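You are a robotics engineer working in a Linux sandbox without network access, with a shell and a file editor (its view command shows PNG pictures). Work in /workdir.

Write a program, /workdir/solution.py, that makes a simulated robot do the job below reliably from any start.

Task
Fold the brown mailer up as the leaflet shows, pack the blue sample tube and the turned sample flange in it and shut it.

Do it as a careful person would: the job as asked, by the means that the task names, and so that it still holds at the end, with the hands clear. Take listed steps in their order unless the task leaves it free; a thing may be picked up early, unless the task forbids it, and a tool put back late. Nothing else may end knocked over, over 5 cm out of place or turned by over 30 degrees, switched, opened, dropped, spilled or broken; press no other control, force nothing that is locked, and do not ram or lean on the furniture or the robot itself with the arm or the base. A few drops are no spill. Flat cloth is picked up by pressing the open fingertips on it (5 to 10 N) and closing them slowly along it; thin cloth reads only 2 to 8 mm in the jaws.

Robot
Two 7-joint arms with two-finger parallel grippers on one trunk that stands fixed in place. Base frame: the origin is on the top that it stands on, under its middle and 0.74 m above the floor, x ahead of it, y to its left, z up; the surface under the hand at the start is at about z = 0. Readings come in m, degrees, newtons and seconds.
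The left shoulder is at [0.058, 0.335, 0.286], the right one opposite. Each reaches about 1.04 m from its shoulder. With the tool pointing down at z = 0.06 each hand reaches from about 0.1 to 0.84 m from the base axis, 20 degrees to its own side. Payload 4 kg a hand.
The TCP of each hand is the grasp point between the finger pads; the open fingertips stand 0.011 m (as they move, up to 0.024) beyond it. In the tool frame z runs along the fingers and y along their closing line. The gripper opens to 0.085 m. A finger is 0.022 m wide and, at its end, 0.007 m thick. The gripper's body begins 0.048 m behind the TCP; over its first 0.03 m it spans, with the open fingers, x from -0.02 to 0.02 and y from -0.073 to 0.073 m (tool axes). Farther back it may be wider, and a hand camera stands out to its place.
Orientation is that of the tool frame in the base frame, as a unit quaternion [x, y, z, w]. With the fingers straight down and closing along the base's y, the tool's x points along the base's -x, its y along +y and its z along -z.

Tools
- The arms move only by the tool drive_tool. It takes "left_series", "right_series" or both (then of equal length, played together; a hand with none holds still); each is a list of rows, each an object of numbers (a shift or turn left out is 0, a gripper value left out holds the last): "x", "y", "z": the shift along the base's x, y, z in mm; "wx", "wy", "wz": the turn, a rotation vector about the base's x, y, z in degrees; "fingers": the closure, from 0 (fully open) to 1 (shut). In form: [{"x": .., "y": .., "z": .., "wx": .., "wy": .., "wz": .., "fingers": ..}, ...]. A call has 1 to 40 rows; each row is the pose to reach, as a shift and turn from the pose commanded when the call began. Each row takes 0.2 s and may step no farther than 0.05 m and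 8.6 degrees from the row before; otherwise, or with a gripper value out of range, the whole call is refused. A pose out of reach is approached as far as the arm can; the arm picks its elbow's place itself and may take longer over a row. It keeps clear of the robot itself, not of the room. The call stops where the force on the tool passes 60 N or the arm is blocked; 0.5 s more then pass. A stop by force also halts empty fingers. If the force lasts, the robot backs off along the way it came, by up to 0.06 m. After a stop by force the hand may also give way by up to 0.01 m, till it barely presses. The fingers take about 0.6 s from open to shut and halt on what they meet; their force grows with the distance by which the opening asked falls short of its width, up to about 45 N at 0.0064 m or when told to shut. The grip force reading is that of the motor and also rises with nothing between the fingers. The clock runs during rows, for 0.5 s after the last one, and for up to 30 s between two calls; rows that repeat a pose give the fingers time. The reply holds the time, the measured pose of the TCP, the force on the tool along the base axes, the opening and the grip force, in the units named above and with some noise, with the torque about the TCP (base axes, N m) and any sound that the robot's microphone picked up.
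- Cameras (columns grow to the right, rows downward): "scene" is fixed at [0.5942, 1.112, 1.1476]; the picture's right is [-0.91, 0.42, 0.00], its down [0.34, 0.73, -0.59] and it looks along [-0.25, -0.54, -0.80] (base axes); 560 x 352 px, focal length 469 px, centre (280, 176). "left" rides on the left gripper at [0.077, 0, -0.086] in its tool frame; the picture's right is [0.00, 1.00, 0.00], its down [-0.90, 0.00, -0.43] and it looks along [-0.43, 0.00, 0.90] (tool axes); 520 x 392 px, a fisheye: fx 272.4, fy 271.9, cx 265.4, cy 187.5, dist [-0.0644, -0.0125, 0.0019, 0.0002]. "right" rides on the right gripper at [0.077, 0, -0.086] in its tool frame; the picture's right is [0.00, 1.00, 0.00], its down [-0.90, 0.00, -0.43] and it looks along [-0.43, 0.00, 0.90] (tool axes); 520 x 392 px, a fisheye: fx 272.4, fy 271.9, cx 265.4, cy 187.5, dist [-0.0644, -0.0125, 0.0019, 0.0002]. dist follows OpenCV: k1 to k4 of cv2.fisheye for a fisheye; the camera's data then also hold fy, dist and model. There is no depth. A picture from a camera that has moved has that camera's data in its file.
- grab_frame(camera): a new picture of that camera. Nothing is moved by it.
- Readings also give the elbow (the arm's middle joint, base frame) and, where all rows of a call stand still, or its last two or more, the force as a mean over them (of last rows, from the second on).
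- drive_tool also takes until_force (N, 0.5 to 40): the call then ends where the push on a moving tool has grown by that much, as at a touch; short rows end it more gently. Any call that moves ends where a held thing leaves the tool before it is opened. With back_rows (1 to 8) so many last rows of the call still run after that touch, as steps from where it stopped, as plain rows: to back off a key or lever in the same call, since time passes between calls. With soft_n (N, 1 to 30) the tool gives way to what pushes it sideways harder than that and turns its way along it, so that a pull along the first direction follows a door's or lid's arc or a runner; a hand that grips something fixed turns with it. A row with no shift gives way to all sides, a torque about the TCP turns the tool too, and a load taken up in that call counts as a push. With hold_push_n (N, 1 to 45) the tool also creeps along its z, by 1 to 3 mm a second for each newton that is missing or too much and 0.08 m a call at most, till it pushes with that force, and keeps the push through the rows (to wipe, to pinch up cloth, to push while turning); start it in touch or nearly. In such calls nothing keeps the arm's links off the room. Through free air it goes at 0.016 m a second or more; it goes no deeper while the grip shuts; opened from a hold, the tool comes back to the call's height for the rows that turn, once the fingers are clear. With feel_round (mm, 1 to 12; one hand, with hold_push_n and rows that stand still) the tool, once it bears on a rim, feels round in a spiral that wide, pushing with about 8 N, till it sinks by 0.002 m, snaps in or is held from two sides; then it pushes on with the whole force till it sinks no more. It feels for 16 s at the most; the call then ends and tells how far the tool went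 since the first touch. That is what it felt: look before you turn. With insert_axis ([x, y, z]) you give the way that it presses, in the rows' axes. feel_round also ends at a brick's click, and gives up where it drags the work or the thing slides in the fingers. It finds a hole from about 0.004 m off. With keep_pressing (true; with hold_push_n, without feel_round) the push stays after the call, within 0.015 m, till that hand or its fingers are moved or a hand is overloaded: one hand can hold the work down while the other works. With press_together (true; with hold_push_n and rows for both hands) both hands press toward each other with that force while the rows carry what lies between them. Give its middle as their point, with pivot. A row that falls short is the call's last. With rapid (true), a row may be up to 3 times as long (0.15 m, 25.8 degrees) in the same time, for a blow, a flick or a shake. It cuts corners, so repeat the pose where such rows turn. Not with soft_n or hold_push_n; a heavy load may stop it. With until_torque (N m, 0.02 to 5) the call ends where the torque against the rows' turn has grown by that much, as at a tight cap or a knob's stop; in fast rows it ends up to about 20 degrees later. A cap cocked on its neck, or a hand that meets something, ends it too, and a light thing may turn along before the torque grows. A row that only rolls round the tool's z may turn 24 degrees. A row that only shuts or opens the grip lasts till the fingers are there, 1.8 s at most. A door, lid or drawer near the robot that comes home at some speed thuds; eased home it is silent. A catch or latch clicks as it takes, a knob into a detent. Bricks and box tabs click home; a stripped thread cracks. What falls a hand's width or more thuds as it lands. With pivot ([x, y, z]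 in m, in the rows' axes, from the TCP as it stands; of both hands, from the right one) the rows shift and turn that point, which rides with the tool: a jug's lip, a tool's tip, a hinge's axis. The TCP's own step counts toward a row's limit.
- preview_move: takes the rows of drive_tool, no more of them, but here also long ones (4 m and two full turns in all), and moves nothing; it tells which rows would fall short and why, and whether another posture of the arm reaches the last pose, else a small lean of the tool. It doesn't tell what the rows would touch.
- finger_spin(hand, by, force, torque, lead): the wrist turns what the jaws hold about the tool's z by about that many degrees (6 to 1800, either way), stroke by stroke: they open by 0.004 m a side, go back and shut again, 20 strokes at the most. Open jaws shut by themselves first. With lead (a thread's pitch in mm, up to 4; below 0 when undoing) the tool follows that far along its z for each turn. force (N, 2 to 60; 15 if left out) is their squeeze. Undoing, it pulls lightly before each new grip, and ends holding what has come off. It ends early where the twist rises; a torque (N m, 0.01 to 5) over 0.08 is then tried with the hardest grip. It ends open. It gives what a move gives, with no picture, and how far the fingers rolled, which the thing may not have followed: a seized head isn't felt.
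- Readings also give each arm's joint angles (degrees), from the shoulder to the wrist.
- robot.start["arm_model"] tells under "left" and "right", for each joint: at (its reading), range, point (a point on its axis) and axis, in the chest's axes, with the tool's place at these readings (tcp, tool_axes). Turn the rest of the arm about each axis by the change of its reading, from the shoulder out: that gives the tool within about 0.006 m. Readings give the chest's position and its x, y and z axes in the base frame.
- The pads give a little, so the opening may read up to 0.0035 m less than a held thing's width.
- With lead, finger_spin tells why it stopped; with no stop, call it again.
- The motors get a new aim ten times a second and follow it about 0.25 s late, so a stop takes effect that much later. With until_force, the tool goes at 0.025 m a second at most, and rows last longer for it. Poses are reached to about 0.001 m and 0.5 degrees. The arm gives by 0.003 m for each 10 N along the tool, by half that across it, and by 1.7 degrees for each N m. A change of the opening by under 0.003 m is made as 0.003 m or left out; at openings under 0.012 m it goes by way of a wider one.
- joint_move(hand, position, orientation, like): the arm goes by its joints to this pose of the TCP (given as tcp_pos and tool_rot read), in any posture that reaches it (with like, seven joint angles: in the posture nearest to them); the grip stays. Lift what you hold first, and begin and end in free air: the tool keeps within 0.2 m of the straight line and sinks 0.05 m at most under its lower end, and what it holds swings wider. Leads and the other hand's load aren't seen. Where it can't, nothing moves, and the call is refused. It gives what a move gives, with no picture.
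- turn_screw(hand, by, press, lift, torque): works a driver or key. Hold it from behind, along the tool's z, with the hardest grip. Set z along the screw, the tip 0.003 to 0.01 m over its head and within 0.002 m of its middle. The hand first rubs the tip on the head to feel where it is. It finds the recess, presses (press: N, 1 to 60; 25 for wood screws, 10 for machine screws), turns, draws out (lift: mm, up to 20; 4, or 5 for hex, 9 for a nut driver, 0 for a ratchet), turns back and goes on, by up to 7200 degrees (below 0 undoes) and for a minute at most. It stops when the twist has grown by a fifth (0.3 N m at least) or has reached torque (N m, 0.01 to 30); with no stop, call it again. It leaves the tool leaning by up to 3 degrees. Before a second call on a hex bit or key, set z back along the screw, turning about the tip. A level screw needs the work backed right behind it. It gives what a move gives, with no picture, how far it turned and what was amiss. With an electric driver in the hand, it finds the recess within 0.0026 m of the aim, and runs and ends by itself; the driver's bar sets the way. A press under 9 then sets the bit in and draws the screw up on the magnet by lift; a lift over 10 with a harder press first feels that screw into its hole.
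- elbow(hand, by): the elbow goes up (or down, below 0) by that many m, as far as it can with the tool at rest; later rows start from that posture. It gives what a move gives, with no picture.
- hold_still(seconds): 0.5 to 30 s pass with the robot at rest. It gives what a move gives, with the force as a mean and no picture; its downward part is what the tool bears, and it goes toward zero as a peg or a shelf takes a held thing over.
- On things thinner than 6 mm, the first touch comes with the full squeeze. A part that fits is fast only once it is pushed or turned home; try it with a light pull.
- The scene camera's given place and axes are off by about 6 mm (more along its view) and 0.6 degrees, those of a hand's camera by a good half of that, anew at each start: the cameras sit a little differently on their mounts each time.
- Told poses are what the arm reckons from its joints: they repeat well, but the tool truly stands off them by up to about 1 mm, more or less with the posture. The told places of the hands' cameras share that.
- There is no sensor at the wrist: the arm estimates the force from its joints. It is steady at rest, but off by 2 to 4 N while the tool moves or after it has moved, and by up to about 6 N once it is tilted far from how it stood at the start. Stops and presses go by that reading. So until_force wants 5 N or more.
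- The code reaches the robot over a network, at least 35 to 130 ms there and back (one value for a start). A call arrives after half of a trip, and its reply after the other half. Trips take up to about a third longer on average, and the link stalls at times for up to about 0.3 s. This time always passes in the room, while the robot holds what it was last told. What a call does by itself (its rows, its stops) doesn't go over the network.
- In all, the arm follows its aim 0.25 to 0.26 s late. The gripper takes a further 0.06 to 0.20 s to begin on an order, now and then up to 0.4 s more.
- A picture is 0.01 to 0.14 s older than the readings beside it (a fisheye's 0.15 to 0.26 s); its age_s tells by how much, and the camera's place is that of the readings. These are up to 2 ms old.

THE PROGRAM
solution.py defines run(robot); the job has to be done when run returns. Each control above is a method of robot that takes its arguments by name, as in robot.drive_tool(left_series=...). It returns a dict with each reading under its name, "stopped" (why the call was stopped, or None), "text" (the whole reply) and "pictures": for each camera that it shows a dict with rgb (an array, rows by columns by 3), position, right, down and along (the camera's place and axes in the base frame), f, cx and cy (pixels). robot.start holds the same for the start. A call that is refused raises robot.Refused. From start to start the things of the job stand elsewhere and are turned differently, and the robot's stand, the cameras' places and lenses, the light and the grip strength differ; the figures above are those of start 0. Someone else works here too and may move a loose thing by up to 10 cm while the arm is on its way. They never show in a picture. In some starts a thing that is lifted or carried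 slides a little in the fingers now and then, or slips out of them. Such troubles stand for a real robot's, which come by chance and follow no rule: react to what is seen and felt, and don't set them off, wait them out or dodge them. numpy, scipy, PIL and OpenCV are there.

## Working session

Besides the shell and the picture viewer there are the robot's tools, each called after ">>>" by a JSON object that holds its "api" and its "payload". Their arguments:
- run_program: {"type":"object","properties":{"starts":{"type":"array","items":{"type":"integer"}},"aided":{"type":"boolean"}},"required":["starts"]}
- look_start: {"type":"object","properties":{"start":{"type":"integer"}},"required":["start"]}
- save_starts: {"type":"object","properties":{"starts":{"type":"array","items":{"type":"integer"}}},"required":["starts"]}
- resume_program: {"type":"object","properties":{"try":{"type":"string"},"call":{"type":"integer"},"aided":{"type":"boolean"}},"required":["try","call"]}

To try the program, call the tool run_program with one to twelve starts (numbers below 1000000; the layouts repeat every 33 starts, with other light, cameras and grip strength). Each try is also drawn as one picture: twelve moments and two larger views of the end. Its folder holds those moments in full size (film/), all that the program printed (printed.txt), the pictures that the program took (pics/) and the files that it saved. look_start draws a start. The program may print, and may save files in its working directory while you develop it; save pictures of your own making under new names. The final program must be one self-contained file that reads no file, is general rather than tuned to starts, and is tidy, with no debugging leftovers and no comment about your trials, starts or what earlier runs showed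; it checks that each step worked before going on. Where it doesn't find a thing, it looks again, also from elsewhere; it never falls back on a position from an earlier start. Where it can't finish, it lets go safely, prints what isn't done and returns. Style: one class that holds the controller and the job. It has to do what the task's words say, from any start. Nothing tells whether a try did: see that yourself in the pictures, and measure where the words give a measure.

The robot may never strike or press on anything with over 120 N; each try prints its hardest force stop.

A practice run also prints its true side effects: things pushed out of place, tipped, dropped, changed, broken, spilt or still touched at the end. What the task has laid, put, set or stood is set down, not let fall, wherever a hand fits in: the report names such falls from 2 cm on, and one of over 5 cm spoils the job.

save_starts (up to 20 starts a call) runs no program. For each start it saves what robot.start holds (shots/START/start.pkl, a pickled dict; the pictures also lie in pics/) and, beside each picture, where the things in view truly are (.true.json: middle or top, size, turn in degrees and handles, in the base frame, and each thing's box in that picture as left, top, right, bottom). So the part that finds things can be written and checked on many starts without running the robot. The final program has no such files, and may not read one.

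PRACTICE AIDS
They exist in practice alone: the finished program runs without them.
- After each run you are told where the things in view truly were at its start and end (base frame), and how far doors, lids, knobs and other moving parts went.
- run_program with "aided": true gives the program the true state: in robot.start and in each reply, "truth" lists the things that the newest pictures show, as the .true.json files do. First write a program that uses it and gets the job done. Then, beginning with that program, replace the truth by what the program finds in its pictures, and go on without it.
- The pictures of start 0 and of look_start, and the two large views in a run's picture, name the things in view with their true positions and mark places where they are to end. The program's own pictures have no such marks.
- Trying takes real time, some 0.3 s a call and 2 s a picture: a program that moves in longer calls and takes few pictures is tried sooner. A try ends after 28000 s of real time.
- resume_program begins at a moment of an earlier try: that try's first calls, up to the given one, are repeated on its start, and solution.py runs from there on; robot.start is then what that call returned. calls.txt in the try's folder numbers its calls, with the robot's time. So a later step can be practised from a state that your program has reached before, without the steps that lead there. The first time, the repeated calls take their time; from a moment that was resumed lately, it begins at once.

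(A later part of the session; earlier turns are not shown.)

```bash
cd /workdir; tail -25 runs/075_start118/steps.txt | cut -c1-260; cat tr.sh st.sh ks.sh lg.sh; wc -l src/*
```

```text
390 t730 SIDE WALL- left [ 0.335  0.285 -2.621] slack 0.024 k -258,-2,30 hold 45,-5,3 -84,-48,26 -22,-13,-97
402 t751       k1[-258,-2,-2] -256,-1,0 op0/30 F 0,-1,3 H24 
403 t753       k2[-238,-2,-1] -239,-2,1 op0/30 F -9,-2,0 H24 t-=0
405 t755       k3[-237,-2,11] -237,-2,14 op0/30 F -8,0,-1 H24 t-=6 i-=6
406 t756       k4[-232,-2,29] -231,-2,31 op0/30 F -7,-1,1 H24 o-=2 t-=13 i-=13
407 t757       k5[-221,-2,44] -219,-2,46 op0/30 F -6,0,0 H24 o-=-0 t-=25 i-=21
408 t758       k6[-211,-2,50] -210,-2,53 op0/30 F -6,-1,3 H24 t-=27 i-=30
409 t760       k7[-233,-2,72] -228,0,72 op0/30 F -1,-1,-1 H24 o-=0 t-=7 i-=8
410 t762       k8[-225,-2,72] -220,-1,73 op58/0 F 0,-1,-1 H24 
411 t763       k9[-225,-2,27] -220,-1,27 op58/0 F -1,-1,2 H24 
412 t764       k10[-193,-2,27] -188,-1,28 op59/1 F -2,0,-1 H24 o-=2 t-=12 i-=13
414 t768       k11[-183,-2,54] -174,-1,52 op3/32 F 3,0,-5 H23 [0.338 o-=26 t-=16 i-=18
415 t771       k12[-158,-2,82] -150,-2,80 op3/32 F 1,-1,-8 H25 0.003 t1] o-=50 t-=13 i-=15 o+=2
416 t773       k13[-111,-2,102] -106,-2,101 op3/32 F -2,0,-7 H26 0.006 t3] f=87 fe-=89 be-=87 o-=82 t-=6 i-=6 o+=3
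418 t782       k14[-137,-2,94] -130,-1,93 op3/32 F 2,-2,-6 H25 [0.339 0.005 t2] fe-=86 be-=85 o-=64 t-=10 i-=13
419 t783       k15[-153,-2,87] -147,-4,87 op30/0 F -1,0,0 H23 0.002 -151.0 t0] fe-=85 o-=50 t-=11 i-=12 o+=1
420 t784       k16[-161,-2,131] -154,-4,131 op30/0 F -1,0,-1 H23 o-=45 t-=10 i-=11
430 t798   at -3,1,0 o-=44 t-=10 i-=11 | err 1,1,-1  sh0.93 v87-90
430 t798 INNER WALL- left [ 0.337  0.284 -2.628] slack 0.030 k -242,-2,122 hold 102,47,29 0,-100,-4 0,4,-100
436 t812       k1[102,47,29] 103,46,29 op40/0 F 0,-1,1 H-1 [0.337 0.285 -150.0 o-=44 o+=0
438 t816       k2[102,40,16] 101,38,22 op3/32 F 3,3,10 H-1 [0.338 0.282 -151.0 b=92 be+=89
439 t817       k3[102,41,17] 101,40,23 op3/31 F 0,1,7 H-1 b=88 be+=90
439 t817 TROUBLE no free way for the left hand None
473 t888   at 97,-94,60  | err -97,96,-61 b=81/71 sh0.26 v92-104
473 t888 FAILED the mailer cannot be made out [0.206 0.318 0.002 -91.0 t0] f=87 b=71 lid=-26 fe-=85 fe+=84 be-=85 be+=84 o-=42 t-=10 i-=11 o+=0 t+=-0 i+=-0
#!/bin/bash
# tr.sh run : troubles of all starts
for d in runs/$1_start*; do echo "== ${d#*start}"; grep -E "TROUBLE|FAILED|CRASH|stopped" $d/steps.txt | sed -E 's/\(the readings.*//; s/the force on the tool passed its limit at//' | cut -c1-${2:-130} | awk '{k=$3$4$5$6$7; if(k!=p) print; p=k}'; done
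#!/bin/bash
# st.sh folder from to : steps without key traces
awk -v a=$2 -v b=$3 '$1>=a && $1<=b' $1/steps.txt | grep -v "^[0-9]* t[0-9]*       " | sed -E 's/\(the readings.*//' | cut -c1-${4:-135}
#!/bin/bash
# ks.sh folder from to : key traces
awk -v a=$2 -v b=$3 '$1>=a && $1<=b' $1/steps.txt | tr -s ' ' | cut -d' ' -f1,3- | cut -c1-${4:-125}
#!/bin/bash
# lg.sh folder from to
awk -v a=$2 -v b=$3 '/^[0-9]/{n=$1} n>=a && n<=b' $1/log.txt | sed -E 's/^    \[([^]]*)\].*/ [\1]/' | cut -c1-150 | sed 's/drive_tool//; s/_series//g; s/stop=None//' | paste -sd' ' | sed -E 's/ ([0-9]+) +(elbow |joint_move |hold_still )?t([0-9]+\.)/\n\1 \2t\3/g' | tr -s ' ' | tr -d "'()" | cut -c1-${4:-200}
   317 src/a_head.py
   426 src/b_arm.py
   302 src/c_fold.py
   120 src/d_do.py
   387 src/e_plan.py
   165 src/f_items.py
   172 src/g_see.py
   120 src/h_find.py
   115 src/i_fit.py
    69 src/j_job.py
     2 src/z_run.py
  2195 total
```

```bash
cd /workdir; cat src/b_arm.py
```

```text
class MailerJob:
    """The controller of the two arms and the job that they do."""

    def __init__(self, robot):
        self.robot = robot
        self.reading = robot.start
        self.random = np.random.default_rng(0)
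        self.aim = {hand: self.measured(hand) for hand in HANDS}
        self.gap = {hand: OPEN for hand in HANDS}
        self.shoulder, self.links, self.eye = {}, {}, {}
        for hand in HANDS:
            model = robot.start["arm_model"][hand]
            points = np.array(model["point"] + [model["tcp"]]) + robot.start["chest position"]
            self.shoulder[hand] = np.array([points[0, 0], points[0, 1], points[1, 2]])
            self.links[hand] = np.linalg.norm(np.diff(points[1::2], axis=0), axis=1)
            (position, rot), (place, axes) = self.aim[hand], told_place(robot.start["pictures"][hand])
            self.eye[hand] = ((place - position) @ rot, rot.T @ axes)  # the hand's camera in the tool frame
        self.table = None  # pose of the table top
        self.leaflet = None  # pose of the leaflet's stand
        self.clutter = np.ones(TABLE_CELLS.shape[:2])  # over the table: distance from things that are not of the job
        self.items = {}  # poses of the things to pack that still lie on the table
        self.pose = None  # pose of the mailer
        self.shape = dict.fromkeys(FOLDED, 0.0)  # its crease angles
        self.other_shapes = []  # less likely ones, till it is measured again
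        self.holder = None  # the hand that holds the mailer
        self.load = None  # the hand that carries a thing, and the thing's spheres in its tool frame
        self.clicks = 0  # how many clicks have been heard in the present step
        self.item_cost = ITEM_COST
        self.shunned = []  # poses of the mailer at which the present fold has failed
        self.barred = set()  # the hands and their leans with which a thing could not be reached
        self.alarm = None  # the pose that the last glance doubted
        self.undone = []  # the steps that are still open
        self.hold_lists = {}
        self.casts = {}  # each camera's tint of the grey mat
        # How each camera sits off its told place (mm, degrees) and how far it blurs edges outward (pixels).
        self.mounts = {camera: np.zeros(7) for camera in (*HANDS, "scene")}
        self.mount_spread = np.diag(np.outer([1, 1, 1.8], [3.5] * 3 + [0.35] * 4).ravel() ** 2)

    # ---- Arm model: the elbow stays above the line from shoulder to wrist.

    def measured(self, hand):
        return (np.array(self.reading[hand + "_tcp_pos"], float),
                Rotation.from_quat(self.reading[hand + "_tool_rot"]).as_matrix())

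    def joints(self, hand, position, rot):
        """Six joint angles that reach tool poses, and the slack left to reach and joint limits."""
        upper, fore, tool = self.links[hand]
        wrist = position - tool * rot[..., 2] - self.shoulder[hand]
        distance = np.linalg.norm(wrist, axis=-1)
        pan = np.arctan2(wrist[..., 1], wrist[..., 0])
        bend = np.arccos(np.clip((distance ** 2 - upper ** 2 - fore ** 2) / (2 * upper * fore), -1, 1))
        lift = (np.arccos(wrist[..., 2] / distance)
                - np.arctan2(fore * np.sin(bend), upper + fore * np.cos(bend)))
        rest = np.swapaxes(spin(pan) @ spin(lift + bend, 2, 0), -1, -2) @ (rot * [-1, -1, 1])
        angles = np.stack([pan, lift, bend, np.arctan2(rest[..., 1, 2], rest[..., 0, 2]),
                           np.arccos(np.clip(rest[..., 2, 2], -1, 1)),
                           np.arctan2(rest[..., 2, 1], -rest[..., 2, 0])], axis=-1)
        return angles, np.minimum(self.joint_slack(hand, angles), np.minimum(distance - 0.25, 0.722 - distance))

    def all_joints(self, hand):
        """The seven joint angles of an arm as they read. The third, which the model leaves at zero, swings the elbow."""
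        return np.radians(self.reading[hand + "_joint angles"]) * JOINT_SIGNS[hand]

    def posture(self, hand):
        """The six joint angles of the model for where a hand is."""
        angles, roll = self.joints(hand, *self.aim[hand])[0], self.all_joints(hand)[6]
        return np.r_[angles[:5], roll + wrap(angles[5] - roll)]

    def swings(self, hand, positions, rots):
        """Seven joint angles and the elbow at each pose of a way that the robot follows with the least joint motion."""
        (upper, fore, tool), angles, postures, elbows = self.links[hand], self.all_joints(hand), [], []
        for position, goal in zip(positions, rots * [-1, -1, 1]):
            for _ in range(2):
                rot, points, axes = np.eye(3), [self.shoulder[hand]], []
                for index, length in enumerate((0, 0, upper, 0, fore, 0, tool)):
                    axes.append(rot[:, 2 - index % 2])
                    rot = rot @ (spin(angles[index], 2, 0) if index % 2 else spin(angles[index]))
                    points.append(points[-1] + length * rot[:, 2])
                jacobian = np.hstack([np.cross(axes, points[-1] - points[:-1]), axes]).T
                miss = np.r_[position - points[-1], Rotation.from_matrix(goal @ rot.T).as_rotvec()]
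                angles = angles + np.linalg.lstsq(jacobian, miss, rcond=1e-3)[0]
            postures.append(angles)
            elbows.append(points[3])
        return np.array(postures), np.array(elbows)

    def joint_slack(self, hand, angles):
        """Distance from the joints' limits; the wrist also keeps in front of the mast and off the shoulder's axis."""
        least, most = (-112, 150) if hand == "left" else (-150, 112)
        low, high = np.radians([[least, -40, 10, -140, 14, -170], [most, 100, 146, 140, 113, 170]])
        radius = np.sin(np.cumsum(angles[..., 1:3], axis=-1)) @ self.links[hand][:2]
        return np.minimum((np.minimum(angles - low, high - angles) * [0.3, 0.3, 1.0, 0.3, 0.3, 0.2]).min(-1),
                          radius - 0.2)

    def forward(self, hand, angles):
        """TCP position, tool axes and elbow for six joint angles."""
        upper, fore, tool = self.links[hand]
        pan, lift, bend, twist, flex, roll = np.moveaxis(angles, -1, 0)
        elbow = self.shoulder[hand] + upper * (spin(pan) @ spin(lift, 2, 0))[..., 2]
        forearm = spin(pan) @ spin(lift + bend, 2, 0)
        rot = forearm @ spin(twist) @ spin(flex, 2, 0) @ spin(roll) * [-1, -1, 1]
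        return elbow + fore * forearm[..., 2] + tool * rot[..., 2], rot, elbow

    def arm_balls(self, hand, position, rot, elbow, gap):
        """Spheres that cover the hand, the forearm and the upper arm."""
        centres, radii = hand_balls(gap)
        wrist = position - self.links[hand][2] * rot[..., 2]
        limbs = [wrist + (elbow - wrist) * share for share in (0.25, 0.5, 0.75, 1.0)]
        limbs += [elbow + (self.shoulder[hand] - elbow) * share for share in (0.2, 0.4, 0.6)]
        return (np.concatenate([position[..., None, :] + centres @ np.swapaxes(rot, -1, -2),
                                np.stack(limbs, axis=-2)], axis=-2),
                np.r_[radii, 0.05, 0.05, 0.055, 0.07, 0.055, 0.055, 0.055])

    def present_balls(self, hand):
        return self.arm_balls(hand, *self.measured(hand), np.array(self.reading[hand + "_elbow"]), self.gap[hand])

    # ---- Room model

    def room_distance(self, points):
        """Distance of points from the leaflet, the window and rail behind the table, and small things."""
        along, depth, height = np.moveaxis(local(self.leaflet, points), -1, 0)
        profile = np.maximum(np.maximum(0.453 * height - 0.891 * (depth + 0.0965), height - 0.265),
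                             0.976 * (depth - 0.0965) + 0.216 * height)
        beyond = np.abs(along) - 0.21
        distance = (np.hypot(np.maximum(profile, 0), np.maximum(beyond, 0))
                    + np.minimum(np.maximum(profile, beyond), 0))
        x, y, _ = np.moveaxis(local(self.table, points), -1, 0)
        small = self.clutter[np.clip(x * 100 + 50.5, 0, 100).astype(int), np.clip(y * 100 + 80.5, 0, 160).astype(int)]
        return np.minimum.reduce([distance, 0.39 - x, np.maximum(0.33 - x, height - 0.1),
                                  np.hypot(small, np.maximum(height - 0.075, 0)) - 0.01])

    def trunk_distance(self, points):
        """Distance of points from the camera mast, its foot and bracket, and the columns of the arms."""
        posts = [(-0.015, 0, 1.0, 0.04), (0, 0, 0.06, 0.052), (0.04, 0, 0.08, 0.045)]
        posts += [(*shoulder, 0.06) for shoulder in self.shoulder.values()]
        x, y, z = np.moveaxis(points, -1, 0)
        return np.minimum.reduce([np.sqrt((x - px) ** 2 + (y - py) ** 2 + np.maximum(z - top, 0) ** 2) - radius
                                  for px, py, top, radius in posts])

    def item_distance(self, points, items=None):
        """Distance of points from the things to pack."""
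        distance = np.ones(points.shape[:-1])
        for name, pose in (self.items if items is None else items).items():
            half, radius = ITEM_SIZES[name]
            x, y, z = np.moveaxis(local(pose, points), -1, 0)
            distance = np.minimum(distance, np.sqrt(np.maximum(np.abs(x) - half, 0) ** 2 + y ** 2
                                                    + np.maximum(z - 0.01, 0) ** 2) - radius)
        return distance

    def table_margin(self, points):
        """How far points lie inside the table's edges."""
        return ([0.4, 0.7] - np.abs(local(self.table, points)[..., :2])).min(-1)

    def arm_clearance(self, balls, radii):
        """Clearance of an arm's spheres from the room and the trunk."""
        return np.minimum((self.room_distance(balls) - radii).min(-1),
                          (self.trunk_distance(balls[..., :-3, :]) - radii[:-3]).min(-1))

    def reach(self, hand, position, rot, gap):
        """Joint angles, slack and spheres of an arm at tool poses."""
        angles, slack = self.joints(hand, position, rot)
        balls, radii = self.arm_balls(hand, position, rot, self.forward(hand, angles)[2], gap)
        return angles, np.minimum(slack, self.arm_clearance(balls, radii) - 0.01), balls, radii

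    # ---- Motion

    def call(self, control, **arguments):
        try:
            self.reading = getattr(self.robot, control)(**arguments)
        except self.robot.Refused as refusal:
            raise Failed(f"the robot refused a move ({refusal})") from refusal
        self.clicks += sum(line.count("click") for line in self.reading["text"].splitlines() if "heard" in line)
        return self.reading

    def drive(self, ways, **options):
        """Lead hands through lists of (position, axes, gap, metres per row); False if stopped short."""
        rows = {hand: [] for hand in ways}
        last = {hand: (*self.aim[hand], self.gap[hand]) for hand in ways}
        for goals in zip(*ways.values()):
            turns = [Rotation.from_matrix(goal[1] @ last[hand][1].T).as_rotvec()
                     for hand, goal in zip(ways, goals)]
            count = max(max(np.linalg.norm(goal[0] - last[hand][0]) / goal[3], np.linalg.norm(rotvec) / 0.145,
                            abs(goal[2] - last[hand][2]) / (2000 * goal[3]))
                        for hand, goal, rotvec in zip(ways, goals, turns))
            count = max(1, int(np.ceil(count - 1e-6)))
            for hand, (position, rot, gap, _), rotvec in zip(ways, goals, turns):
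                start, start_rot, start_gap = last[hand]
                for share in np.arange(1, count + 1) / count:
                    rows[hand].append((start + (position - start) * share,
                                       Rotation.from_rotvec(rotvec * share).as_matrix() @ start_rot,
                                       start_gap + (gap - start_gap) * share))
                last[hand] = (position, rot, gap)
        while any(rows.values()):
            size = min(self.chunk_size(hand, rows[hand][:40]) for hand in rows)
            stop = self.call("drive_tool", **options, **{
                hand + "_series": [self.row(hand, *goal) for goal in rows[hand][:size]] for hand in rows})["stopped"]
            if stop:
                rows = {hand: rows.get(hand, [(*self.aim[hand], self.gap[hand])] * max(map(len, rows.values())))
                        for hand in {*rows, self.holder} - {None}}
                self.aim = {hand: self.measured(hand) for hand in HANDS}
                if "left the tool" not in stop or self.load is not None:
                    return False
                size = min(int(re.search(r"\d+", stop).group()), len(rows[next(iter(ways))]) - 1)
                self.gap.update({hand: rows[hand][size][2] for hand in rows})
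                return self.drive({hand: [(*goal, 0.049) for goal in rows[hand][size:]] for hand in rows}, **options)
            for hand in rows:
                self.aim[hand], self.gap[hand] = rows[hand][:size][-1][:2], rows[hand][:size][-1][2]
            rows = {hand: rows[hand][size:] for hand in rows}
        return True

    def chunk_size(self, hand, rows):
        """How many rows go in one call: they turn less than half round and do not swing the elbow astray."""
        positions, rots = np.array([row[0] for row in rows]), np.array([row[1] for row in rows])
        astray = self.astray(hand, positions, rots) & self.can_straighten(hand)
        if astray.any() and self.straighten(hand):
            astray = self.astray(hand, positions, rots)
        stop = astray | ((rots * self.aim[hand][1]).sum((1, 2)) < -0.9)
        return max(1, stop.argmax()) if stop.any() else len(rows)

    def astray(self, hand, positions, rots):
        """At which poses of a way the elbow will have swung far, or near something, or the joints to a limit."""
        angles, elbows = self.swings(hand, positions, rots)
        swing = np.linalg.norm(elbows - self.forward(hand, self.joints(hand, positions, rots)[0])[2], axis=1)
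        balls, radii = self.arm_balls(hand, positions, rots, elbows, 0)
        limbs = balls[:, -LIMB_BALLS:], radii[-LIMB_BALLS:]
        room = np.minimum(self.arm_clearance(*limbs), ball_gap(*limbs, *self.present_balls(OTHER[hand])))
        limits = (angles[:, 5] < 0.12) | (np.abs(angles[:, 3:]) > np.radians([144, 170, 115, 172])).any(-1)
        return (swing > 0.14) | (swing > 0.025) & ((room < 0.025) | limits)

    def row(self, hand, position, rot, gap):
        shift = (position - self.aim[hand][0]) * 1000
        rotvec = Rotation.from_matrix(rot @ self.aim[hand][1].T).as_rotvec(degrees=True)
        values = [*shift, *rotvec, np.clip(1 - gap / OPEN, 0, 1)]
        return dict(zip(("x", "y", "z", "wx", "wy", "wz", "fingers"), map(float, values)))

    def opening(self, hand):
        return self.reading[hand + "_opening"] * 1000

    def force(self, hand):
        return np.array(self.reading[hand + "_wrist_force"], float)

    def move(self, hand, position=None, rot=None, gap=None, pace=0.04, **options):
        goal = (self.aim[hand][0] if position is None else position, self.aim[hand][1] if rot is None else rot,
                self.gap[hand] if gap is None else gap, pace)
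        return self.drive({hand: [goal]}, **options)

    def arrived(self, hand):
        return np.linalg.norm(self.measured(hand)[0] - self.aim[hand][0]) < 0.004

    def settle(self, hand):
        """In free air: take up any difference between where the hand is and where it was sent."""
        position, rot = self.aim[hand]
        for _ in range(3):
            found, found_rot = self.measured(hand)
            if np.linalg.norm(found - position) < 0.002 and np.trace(found_rot @ rot.T) > 2.9995:
                return
            self.aim[hand] = (found, found_rot)
            self.move(hand, position, rot)
        self.aim[hand] = self.measured(hand)
        raise Failed(f"the {hand} hand does not get where it is sent")

    def can_straighten(self, hand):
        """Not while the hand bears on something, nor low down with the wrist bent the wrong way."""
        return hand != self.holder and self.arrived(hand) and (self.all_joints(hand)[5] > 0 or self.aim[hand][0][2] > 0.28)

    def straighten(self, hand):
        """Bring an elbow that has swung sideways back over the line from shoulder to wrist; False if it is left.

        Small steps keep the tool in its place.
        """
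        (position, rot), present, wanted = self.aim[hand], self.all_joints(hand), self.posture(hand)
        swing = np.linalg.norm(self.forward(hand, wanted)[2] - self.reading[hand + "_elbow"])
        if not self.can_straighten(hand) or swing < 0.015 and abs(present[2]) < 0.8 and present[5] > 0:
            return False
        wanted = np.insert(wanted, 2, 0)
        steps = 1 + int(np.abs(wanted - present).max() / (0.45 if position[2] < 0.28 else 1.0)) * (present[5] > 0)
        for angles in np.linspace(present, wanted, 1 + steps)[1:]:
            try:
                self.call("joint_move", hand=hand, position=position.tolist(),
                          orientation=Rotation.from_matrix(rot).as_quat().tolist(),
                          like=np.degrees(angles * JOINT_SIGNS[hand]).tolist())
            except Failed:
                self.call("elbow", hand=hand, by=0.3)
                break
            if self.reading["stopped"]:
                self.aim = {hand: self.measured(hand) for hand in HANDS}
                raise Failed(f"the {hand} arm met something")
        return True

    def rise(self, hand):
        """Lift a hand, if nothing is above it, to where the arm can be given its usual posture."""
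        position, rot = self.aim[hand]
        way = np.linspace(position, np.maximum(position, [-9, -9, 0.33]), 8)
        room = self.free_space(hand, self.gap[hand])(self.joints(hand, way, np.array([rot] * len(way)))[0])[:, :3]
        if (room >= np.minimum(room[0] - 0.002, 0.005)).all() and self.move(hand, way[-1]):
            self.straighten(hand)

    def free_space(self, hand, gap):
        """A function that gives an arm's clearance at joint angles from the work, the room, the other arm and its limits.

        Till the table has been surveyed, the hand stays above the height of what may stand on it.
        """
        card = cKDTree(placed(self.pose, card_points(self.shape, 12))) if self.pose is not None else None
        other = self.present_balls(OTHER[hand])

        def clearance(angles):
            position, rot, elbow = self.forward(hand, angles)
            balls, radii = self.arm_balls(hand, position, rot, elbow, gap)
            if self.load is not None and self.load[0] == hand:
                balls = np.concatenate([position[:, None] + self.load[1] @ np.swapaxes(rot, -1, -2), balls], axis=1)
                radii = np.r_[self.load[2], radii]
            near = np.minimum(self.item_distance(balls), balls[..., 2])
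            if card is None:
                near[:, :9] -= 0.28
            else:
                near = np.minimum(near, card.query(balls, distance_upper_bound=0.15)[0])
            return np.column_stack([(near - radii).min(-1), self.arm_clearance(balls, radii) - 0.005,
                                    ball_gap(balls, radii, *other) - 0.015, self.joint_slack(hand, angles) + 0.02])
        return clearance

    def route(self, hand, goal, clearance):
        """A list of joint angles that leads to a goal with room to spare, or None."""
        start = self.posture(hand)
        ends = np.array([start, goal])
        allowed = np.minimum(clearance(ends) - 0.002, 0.02)
        weight = np.array([0.6, 0.6, 0.5, 0.3, 0.35, 0.1])
        if allowed[1, 2] < -0.02:
            return None

        def passable(first, second):
            count = 2 + int(np.abs((second - first) * weight).sum() / 0.012)
            angles = np.linspace(first, second, count)
            away = np.abs((angles[:, None] - ends) * weight).sum(-1)
            return (clearance(angles) >= np.minimum((allowed + 0.1 * away[..., None]).min(1), 0.02)).all()

        def lifted(angles, height):
            position, rot, _ = self.forward(hand, angles)
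            return angles + wrap(self.joints(hand, position + height * UP, rot)[0] - angles)

        paths = [np.array([start, lifted(start, a), lifted(goal, b), goal])
                 for a in (0, 0.05, 0.12, 0.2, 0.3) for b in (0, 0.05, 0.12, 0.2, 0.3)]
        for path in sorted(paths, key=lambda path: duration(np.diff(path, axis=0)).sum()):
            if all(passable(a, b) for a, b in zip(path, path[1:])):
                return path
        trees = [([start], [0]), ([goal], [0])]
        for attempt in range(900):
            aim = start + (goal - start) * self.random.uniform() + self.random.normal(size=6) * [.7, .4, .4, .5, .5, .7]
            tips = {}
            for side in (attempt % 2, 1 - attempt % 2):
                nodes, parents = trees[side]
                distance = np.abs((np.array(nodes) - aim) * weight).sum(-1)
                parent = distance.argmin()
                if not tips:
                    aim = nodes[parent] + (aim - nodes[parent]) * min(1, 0.15 / distance[parent])
                if not passable(nodes[parent], aim):
                    break
                nodes.append(aim)
                parents.append(parent)
                tips[side] = [len(nodes) - 1]
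                while tips[side][-1]:
                    tips[side].append(parents[tips[side][-1]])
            if len(tips) == 2:
                nodes = [trees[0][0][i] for i in tips[0][::-1]] + [trees[1][0][i] for i in tips[1][1:]]
                path = [0]
                while path[-1] < len(nodes) - 1:
                    path.append(next(i for i in range(len(nodes) - 1, path[-1], -1)
                                     if i == path[-1] + 1 or passable(nodes[path[-1]], nodes[i])))
                return np.array(nodes)[path]
        return None

    def travel(self, hand, position, rot, gap=None, insist=True):
        """Bring a hand through free air to a pose, moving the other one aside if it is free and in the way."""
        gap = self.gap[hand] if gap is None else gap
        goal = self.joints(hand, position, rot)[0]
        if self.all_joints(hand)[5] < 0:
            self.rise(hand)
        path = self.route(hand, goal, self.free_space(hand, max(gap, self.gap[hand])))
        if path is None and insist and self.holder is None:
            self.park(OTHER[hand], self.reach(hand, position, rot, gap)[2:], wide=True)
            path = self.route(hand, goal, self.free_space(hand, max(gap, self.gap[hand])))
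        if path is None:
            raise Failed(f"no free way for the {hand} hand")
        way, last = [], self.aim[hand]
        angles = np.vstack([np.linspace(a, b, 2 + int(np.abs(b - a).max() / 0.01))[1:]
                            for a, b in zip(path, path[1:])])
        poses = list(zip(*self.forward(hand, angles)[:2]))
        for this, following in zip(poses, poses[1:]):
            if np.linalg.norm(following[0] - last[0]) > 0.045 or np.trace(following[1] @ last[1].T) < 2.98:
                way.append((*this, gap, 0.049))
                last = this
        way.append((position, rot, gap, 0.049))
        if not self.drive({hand: way}):
            raise Failed(f"the {hand} hand met something on its way")
        self.settle(hand)

    def travel_to_best(self, hand, positions, rots, costs, gap=None):
        """Bring a hand to the cheapest of some poses to which there is a free way."""
        gap = self.gap[hand] if gap is None else gap
        clearance = self.free_space(hand, max(gap, self.gap[hand]))
        for index in np.argsort(costs)[:4]:
            if np.isfinite(costs[index]) and self.route(
                    hand, self.joints(hand, positions[index], rots[index])[0], clearance) is not None:
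                self.travel(hand, positions[index], rots[index], gap, insist=False)
                return True
        return False

    def travel_costs(self, hand, positions, rots):
        """Seconds to each of some poses; endless where a pose is out of reach or cramped."""
        angles, slack = self.joints(hand, positions, rots)
        good = np.flatnonzero(slack > 0.02)
        good = good[self.free_space(hand, OPEN)(angles[good]).min(-1) > 0.03]
        costs = np.full(len(angles), np.inf)
        costs[good] = duration(angles[good] - self.posture(hand))
        return costs

    def park(self, hand, avoid, wide=False):
        """Take a hand up and out of the way of some spheres; if wide, far over to its own side."""
        pan, radius, height, roll = (lattice((2.4, 0.06, 0.06, 2), (0.2, 0.06, 0.06, 0.5)) + [0, 0.34, 0.33, 0]).T
        positions = self.shoulder[hand] * [1, 1, 0] + radius[:, None] * spin(pan)[..., 0] + height[:, None] * UP
        rots = spin(pan - roll) @ attitude((1, 0))
        balls, radii = self.reach(hand, positions, rots, self.gap[hand])[2:]
        distance, nearest = cKDTree(avoid[0]).query(balls)
        room = (distance - radii - avoid[1][nearest]).min(-1)
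        costs = (self.travel_costs(hand, positions, rots) + 60 * np.maximum(0.12 - room, 0)
                 + (8 if wide else 1) * np.abs(pan - (1 if hand == "left" else -1)))
        if not self.travel_to_best(hand, positions, rots, costs):
            raise Failed(f"the {hand} hand cannot get out of the way")
```

```bash
cd /workdir; cat src/d_do.py src/j_job.py src/z_run.py
```

```text
    # ---- Doing a fold

    def approach(self, hand, keys, poses=None, pose=None):
        """Bring a hand to the first of some keys, with the other hand out of the way of them all."""
        poses = self.pose[None] if poses is None else poses
        arms = [self.reach(hand, *tool_pose(poses, key), key.gap)[2:] for key in keys]
        swept = np.vstack([balls for balls, _ in arms]).reshape(-1, 3), np.tile(arms[0][1], len(keys) * len(poses))
        if self.holder is None and ball_gap(*swept, *self.present_balls(OTHER[hand])) < 0.04:
            self.park(OTHER[hand], swept)
        self.travel(hand, *tool_pose(self.pose if pose is None else pose, keys[0]), keys[0].gap)
        self.straighten(hand)

    def take_hold(self, hand, key, *force):
        """Press the fingertips on the card or, for a key that says so, pinch it between them."""
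        if key.then == "grip":
            self.approach(hand, [withdrawn(key, 65), key])
            self.glance(hand)
            if not self.move(hand, *tool_pose(self.pose, key), until_force=GUARD):
                raise Failed(f"the {hand} hand lands on something")
            self.stroke(hand, [key, *(key.give or ())])
        else:
            self.approach(hand, [raised(key, 70), key])
            self.glance(hand)
            self.bear_on(hand, key, *force)
        self.holder = hand

    def bear_on(self, hand, key, force, brace=(0, 0)):
        """Lower a hand onto the card till it presses with about a force, and with some more sideways."""
        touch = tool_pose(self.pose, raised(key, 0))[0]
        self.move(hand, touch + 0.008 * UP)
        wanted = self.force(hand) + spin(self.pose[2]) @ [-brace[0], -brace[1], force]
        shift, depth, pressed = np.zeros(3), force * 0.00025, 0.0
        for _ in range(5):
            if not self.move(hand, touch + shift - depth * UP, pace=0.005) or self.measured(hand)[0][2] < touch[2] - 0.008:
                raise Failed(f"the {hand} hand finds nothing to press on")
            missing = wanted - self.force(hand)
            pressed = force - missing[2]
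            deeper = np.clip(depth * force / max(pressed, 1.0), depth / 2, min(depth + 0.008, 0.023)) - depth
            if abs(deeper) < 0.001 + 0.08 * depth and np.linalg.norm(missing[:2]) < 3:
                break
            shift, depth = shift - 0.0005 * missing * [1, 1, 0], depth + deeper
        if pressed < 0.5 * force:
            raise Failed(f"the {hand} hand does not press")

    def let_go(self, key):
        hand, self.holder = self.holder, None
        if key.then == "grip":
            key = (key.give or [key])[-1]._replace(gap=key.gap, pace=15, then=None)
            self.stroke(hand, [key, withdrawn(key, 65)])
        else:
            self.stroke(hand, [raised(key, 10)._replace(pace=10), raised(key, 80)._replace(pace=40)])

    def stroke(self, hand, keys):
        """Lead a hand through keys. After a touch, heights count from the table as it was felt.

        A key may be wanted only till the tabs have clicked, or bear down as hard as the pinch can hold.
        """
        lift = 0.0
        for key in keys:
            if key.then == "again" and self.clicks > 1:
                continue
            if key.then == "bear":
                key = withdrawn(key, -0.2 * self.reading[hand + "_finger_force"])._replace(pace=key.pace)
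            position, rot = tool_pose(self.pose, key)
            if not self.move(hand, position + (lift - 0.002 * (key.then == "touch")) * UP, rot, key.gap, key.pace / 1000):
                raise Failed(f"the {hand} hand was stopped in a fold")
            if key.then == "touch":
                lift = self.measured(hand)[0][2] - position[2] - 0.0003
            elif key.then == "feel":
                self.feel_edge(hand, key, lift)
            elif key.then in ("press", "dwell"):
                for _ in range(3):
                    if key.then == "press" and self.force(hand)[2] < 18:
                        self.move(hand, self.aim[hand][0] - 0.003 * UP)
                self.call("hold_still", seconds=7)
            elif key.then == "grip":
                self.move(hand, tool_pose(self.pose, key._replace(gap=0))[0], gap=0, pace=0.005)
                if not 0.7 < self.opening(hand) < 13:
                    raise Failed(f"the card is not between the fingers of the {hand} hand")

    def feel_edge(self, hand, key, lift):
        """Correct the mailer's pose till the arm gives as much as a key against an edge asks for."""
        outward = spin(self.pose[2]) @ unit(key.give)
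        for _ in range(5):
            missing = np.linalg.norm(key.give) / 1000 - (self.measured(hand)[0] - self.aim[hand][0]) @ outward
            if -0.0012 < missing < 0.0002 * np.linalg.norm(key.give):
                return
            self.pose = self.pose - missing * outward
            self.move(hand, tool_pose(self.pose, key)[0] + lift * UP, pace=0.004)
        raise Failed(f"the {hand} hand does not find the edge of the card")

    def perform(self, fold, worker, keys, hold):
        self.take_hold(OTHER[worker], hold, fold.force, fold.brace)
        self.approach(worker, keys)
        self.glance(worker)
        self.other_shapes = fold.shapes[1:]
        self.stroke(worker, keys[1:])
        locked = self.clicks >= fold.tabs
        self.shape, self.other_shapes = fold.shapes[-1 if locked else -2], [] if fold.tabs and locked else fold.shapes
        self.let_go(hold)

    def attempt(self, action, *arguments):
        """Do something that may be tried again; if it fails, let go and draw the hands clear."""
        try:
            action(*arguments)
            return True
        except Failed as trouble:
            print(f"Trouble: {trouble}.")
            self.back_off()
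            return False

    def back_off(self):
        """Open what the fingers pinch and draw the hands back out of the work, the holding one last."""
        hands, self.holder = sorted(HANDS, key=lambda hand: hand == self.holder), None
        for hand in hands:
            position, rot = self.aim[hand] = self.measured(hand)
            if position[2] < 0.26:
                if self.opening(hand) - self.gap[hand] > (4 if self.gap[hand] else 0.7):
                    self.move(hand, gap=min(self.opening(hand) + 25, OPEN))
                self.move(hand, position - np.clip(0.17 - position[2], 0.06, 0.12) * rot[:, 2], pace=0.015)
    # ---- The job

    def fold_makers(self):
        """For each fold, in the leaflet's order: a function from the mailer's shape to the fold."""
        wall = self.wall_grips((-40, -65))
        return [self.front_fold, self.handle_fold, self.back_fold,
                *(partial(self.ear_fold, side=side, sign=sign) for sign in (-1, 1) for side in (1, -1)),
                partial(self.side_fold, side=-1, holds=self.holds([(45, -5), (62, -5)], 45)),
                partial(self.lock_fold, side=-1),
                partial(self.side_fold, side=1, holds=wall), partial(self.lock_fold, side=1, holds=wall),
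                partial(self.wing_fold, side=1), partial(self.wing_fold, side=-1), self.tuck_fold, self.lid_fold]

    def try_fold(self, index, fold):
        """Do a fold once and measure what came of it."""
        self.attempt(lambda: self.perform(fold, *self.bring(index, fold)))
        self.locate(fold.least)

    def make_fold(self, index, maker):
        """Do a fold, again if need be, till its tabs have clicked and the cameras show that it holds."""
        self.clicks = 0
        for attempt in range(7):
            if self.shape["lid"] > HALF_SHUT:
                self.try_fold(index, self.reopening(self.shape))
            fold = maker(self.shape)
            self.try_fold(index, fold)
            if all(self.shape[name] > least for name, least in fold.least.items()) and (self.clicks >= fold.tabs or attempt > 1):
                self.shunned = []
                return
            self.shunned.append(self.pose)
            print(f"The {fold.name} is not folded yet.")
        raise Failed(f"the {fold.name} does not stay folded")

    def pack(self, name):
        """Put a thing into the mailer, again if need be, till it has been set down there."""
        for attempt in range(8):
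            done = self.attempt(self.put_in, name)
            before, inside = self.pose, [item for item, pose in self.items.items() if self.in_mailer(pose)]
            self.locate()
            for item in inside * int(apart(self.pose, before) > 0.005):
                place = np.r_[local(before, self.items[item] * [1, 1, 0])[:2], self.items[item][2] - before[2]]
                self.refind(item, composed(self.pose, place))
            if self.in_mailer(self.items[name]) and (done or attempt > 2):
                return
        raise Failed(f"the {name} cannot be put into the mailer")

    def work(self):
        makers, folds = self.fold_makers(), []
        for maker in makers:
            folds.append(maker(folds[-1].shapes[-1] if folds else self.shape))
        self.undone = [fold.name for fold in folds[:-1]] + list(ITEM_SIZES) + [folds[-1].name]
        self.survey()
        self.chart(folds)
        for index, maker in enumerate(makers[:-1]):
            self.make_fold(index, maker)
            self.undone.pop(0)
        self.bring(len(folds) - 1, self.lid_fold(self.shape))
        for name in ITEM_SIZES:
            self.pack(name)
            self.undone.pop(0)
        self.items = {}
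        self.make_fold(len(folds) - 1, self.lid_fold)

    def run(self):
        try:
            self.work()
            print("The mailer is folded, packed and shut.")
        except Failed as trouble:
            print(f"Giving up: {trouble}. Not done: {', '.join(self.undone)}.")
            self.back_off()
def run(robot):
    MailerJob(robot).run()
```

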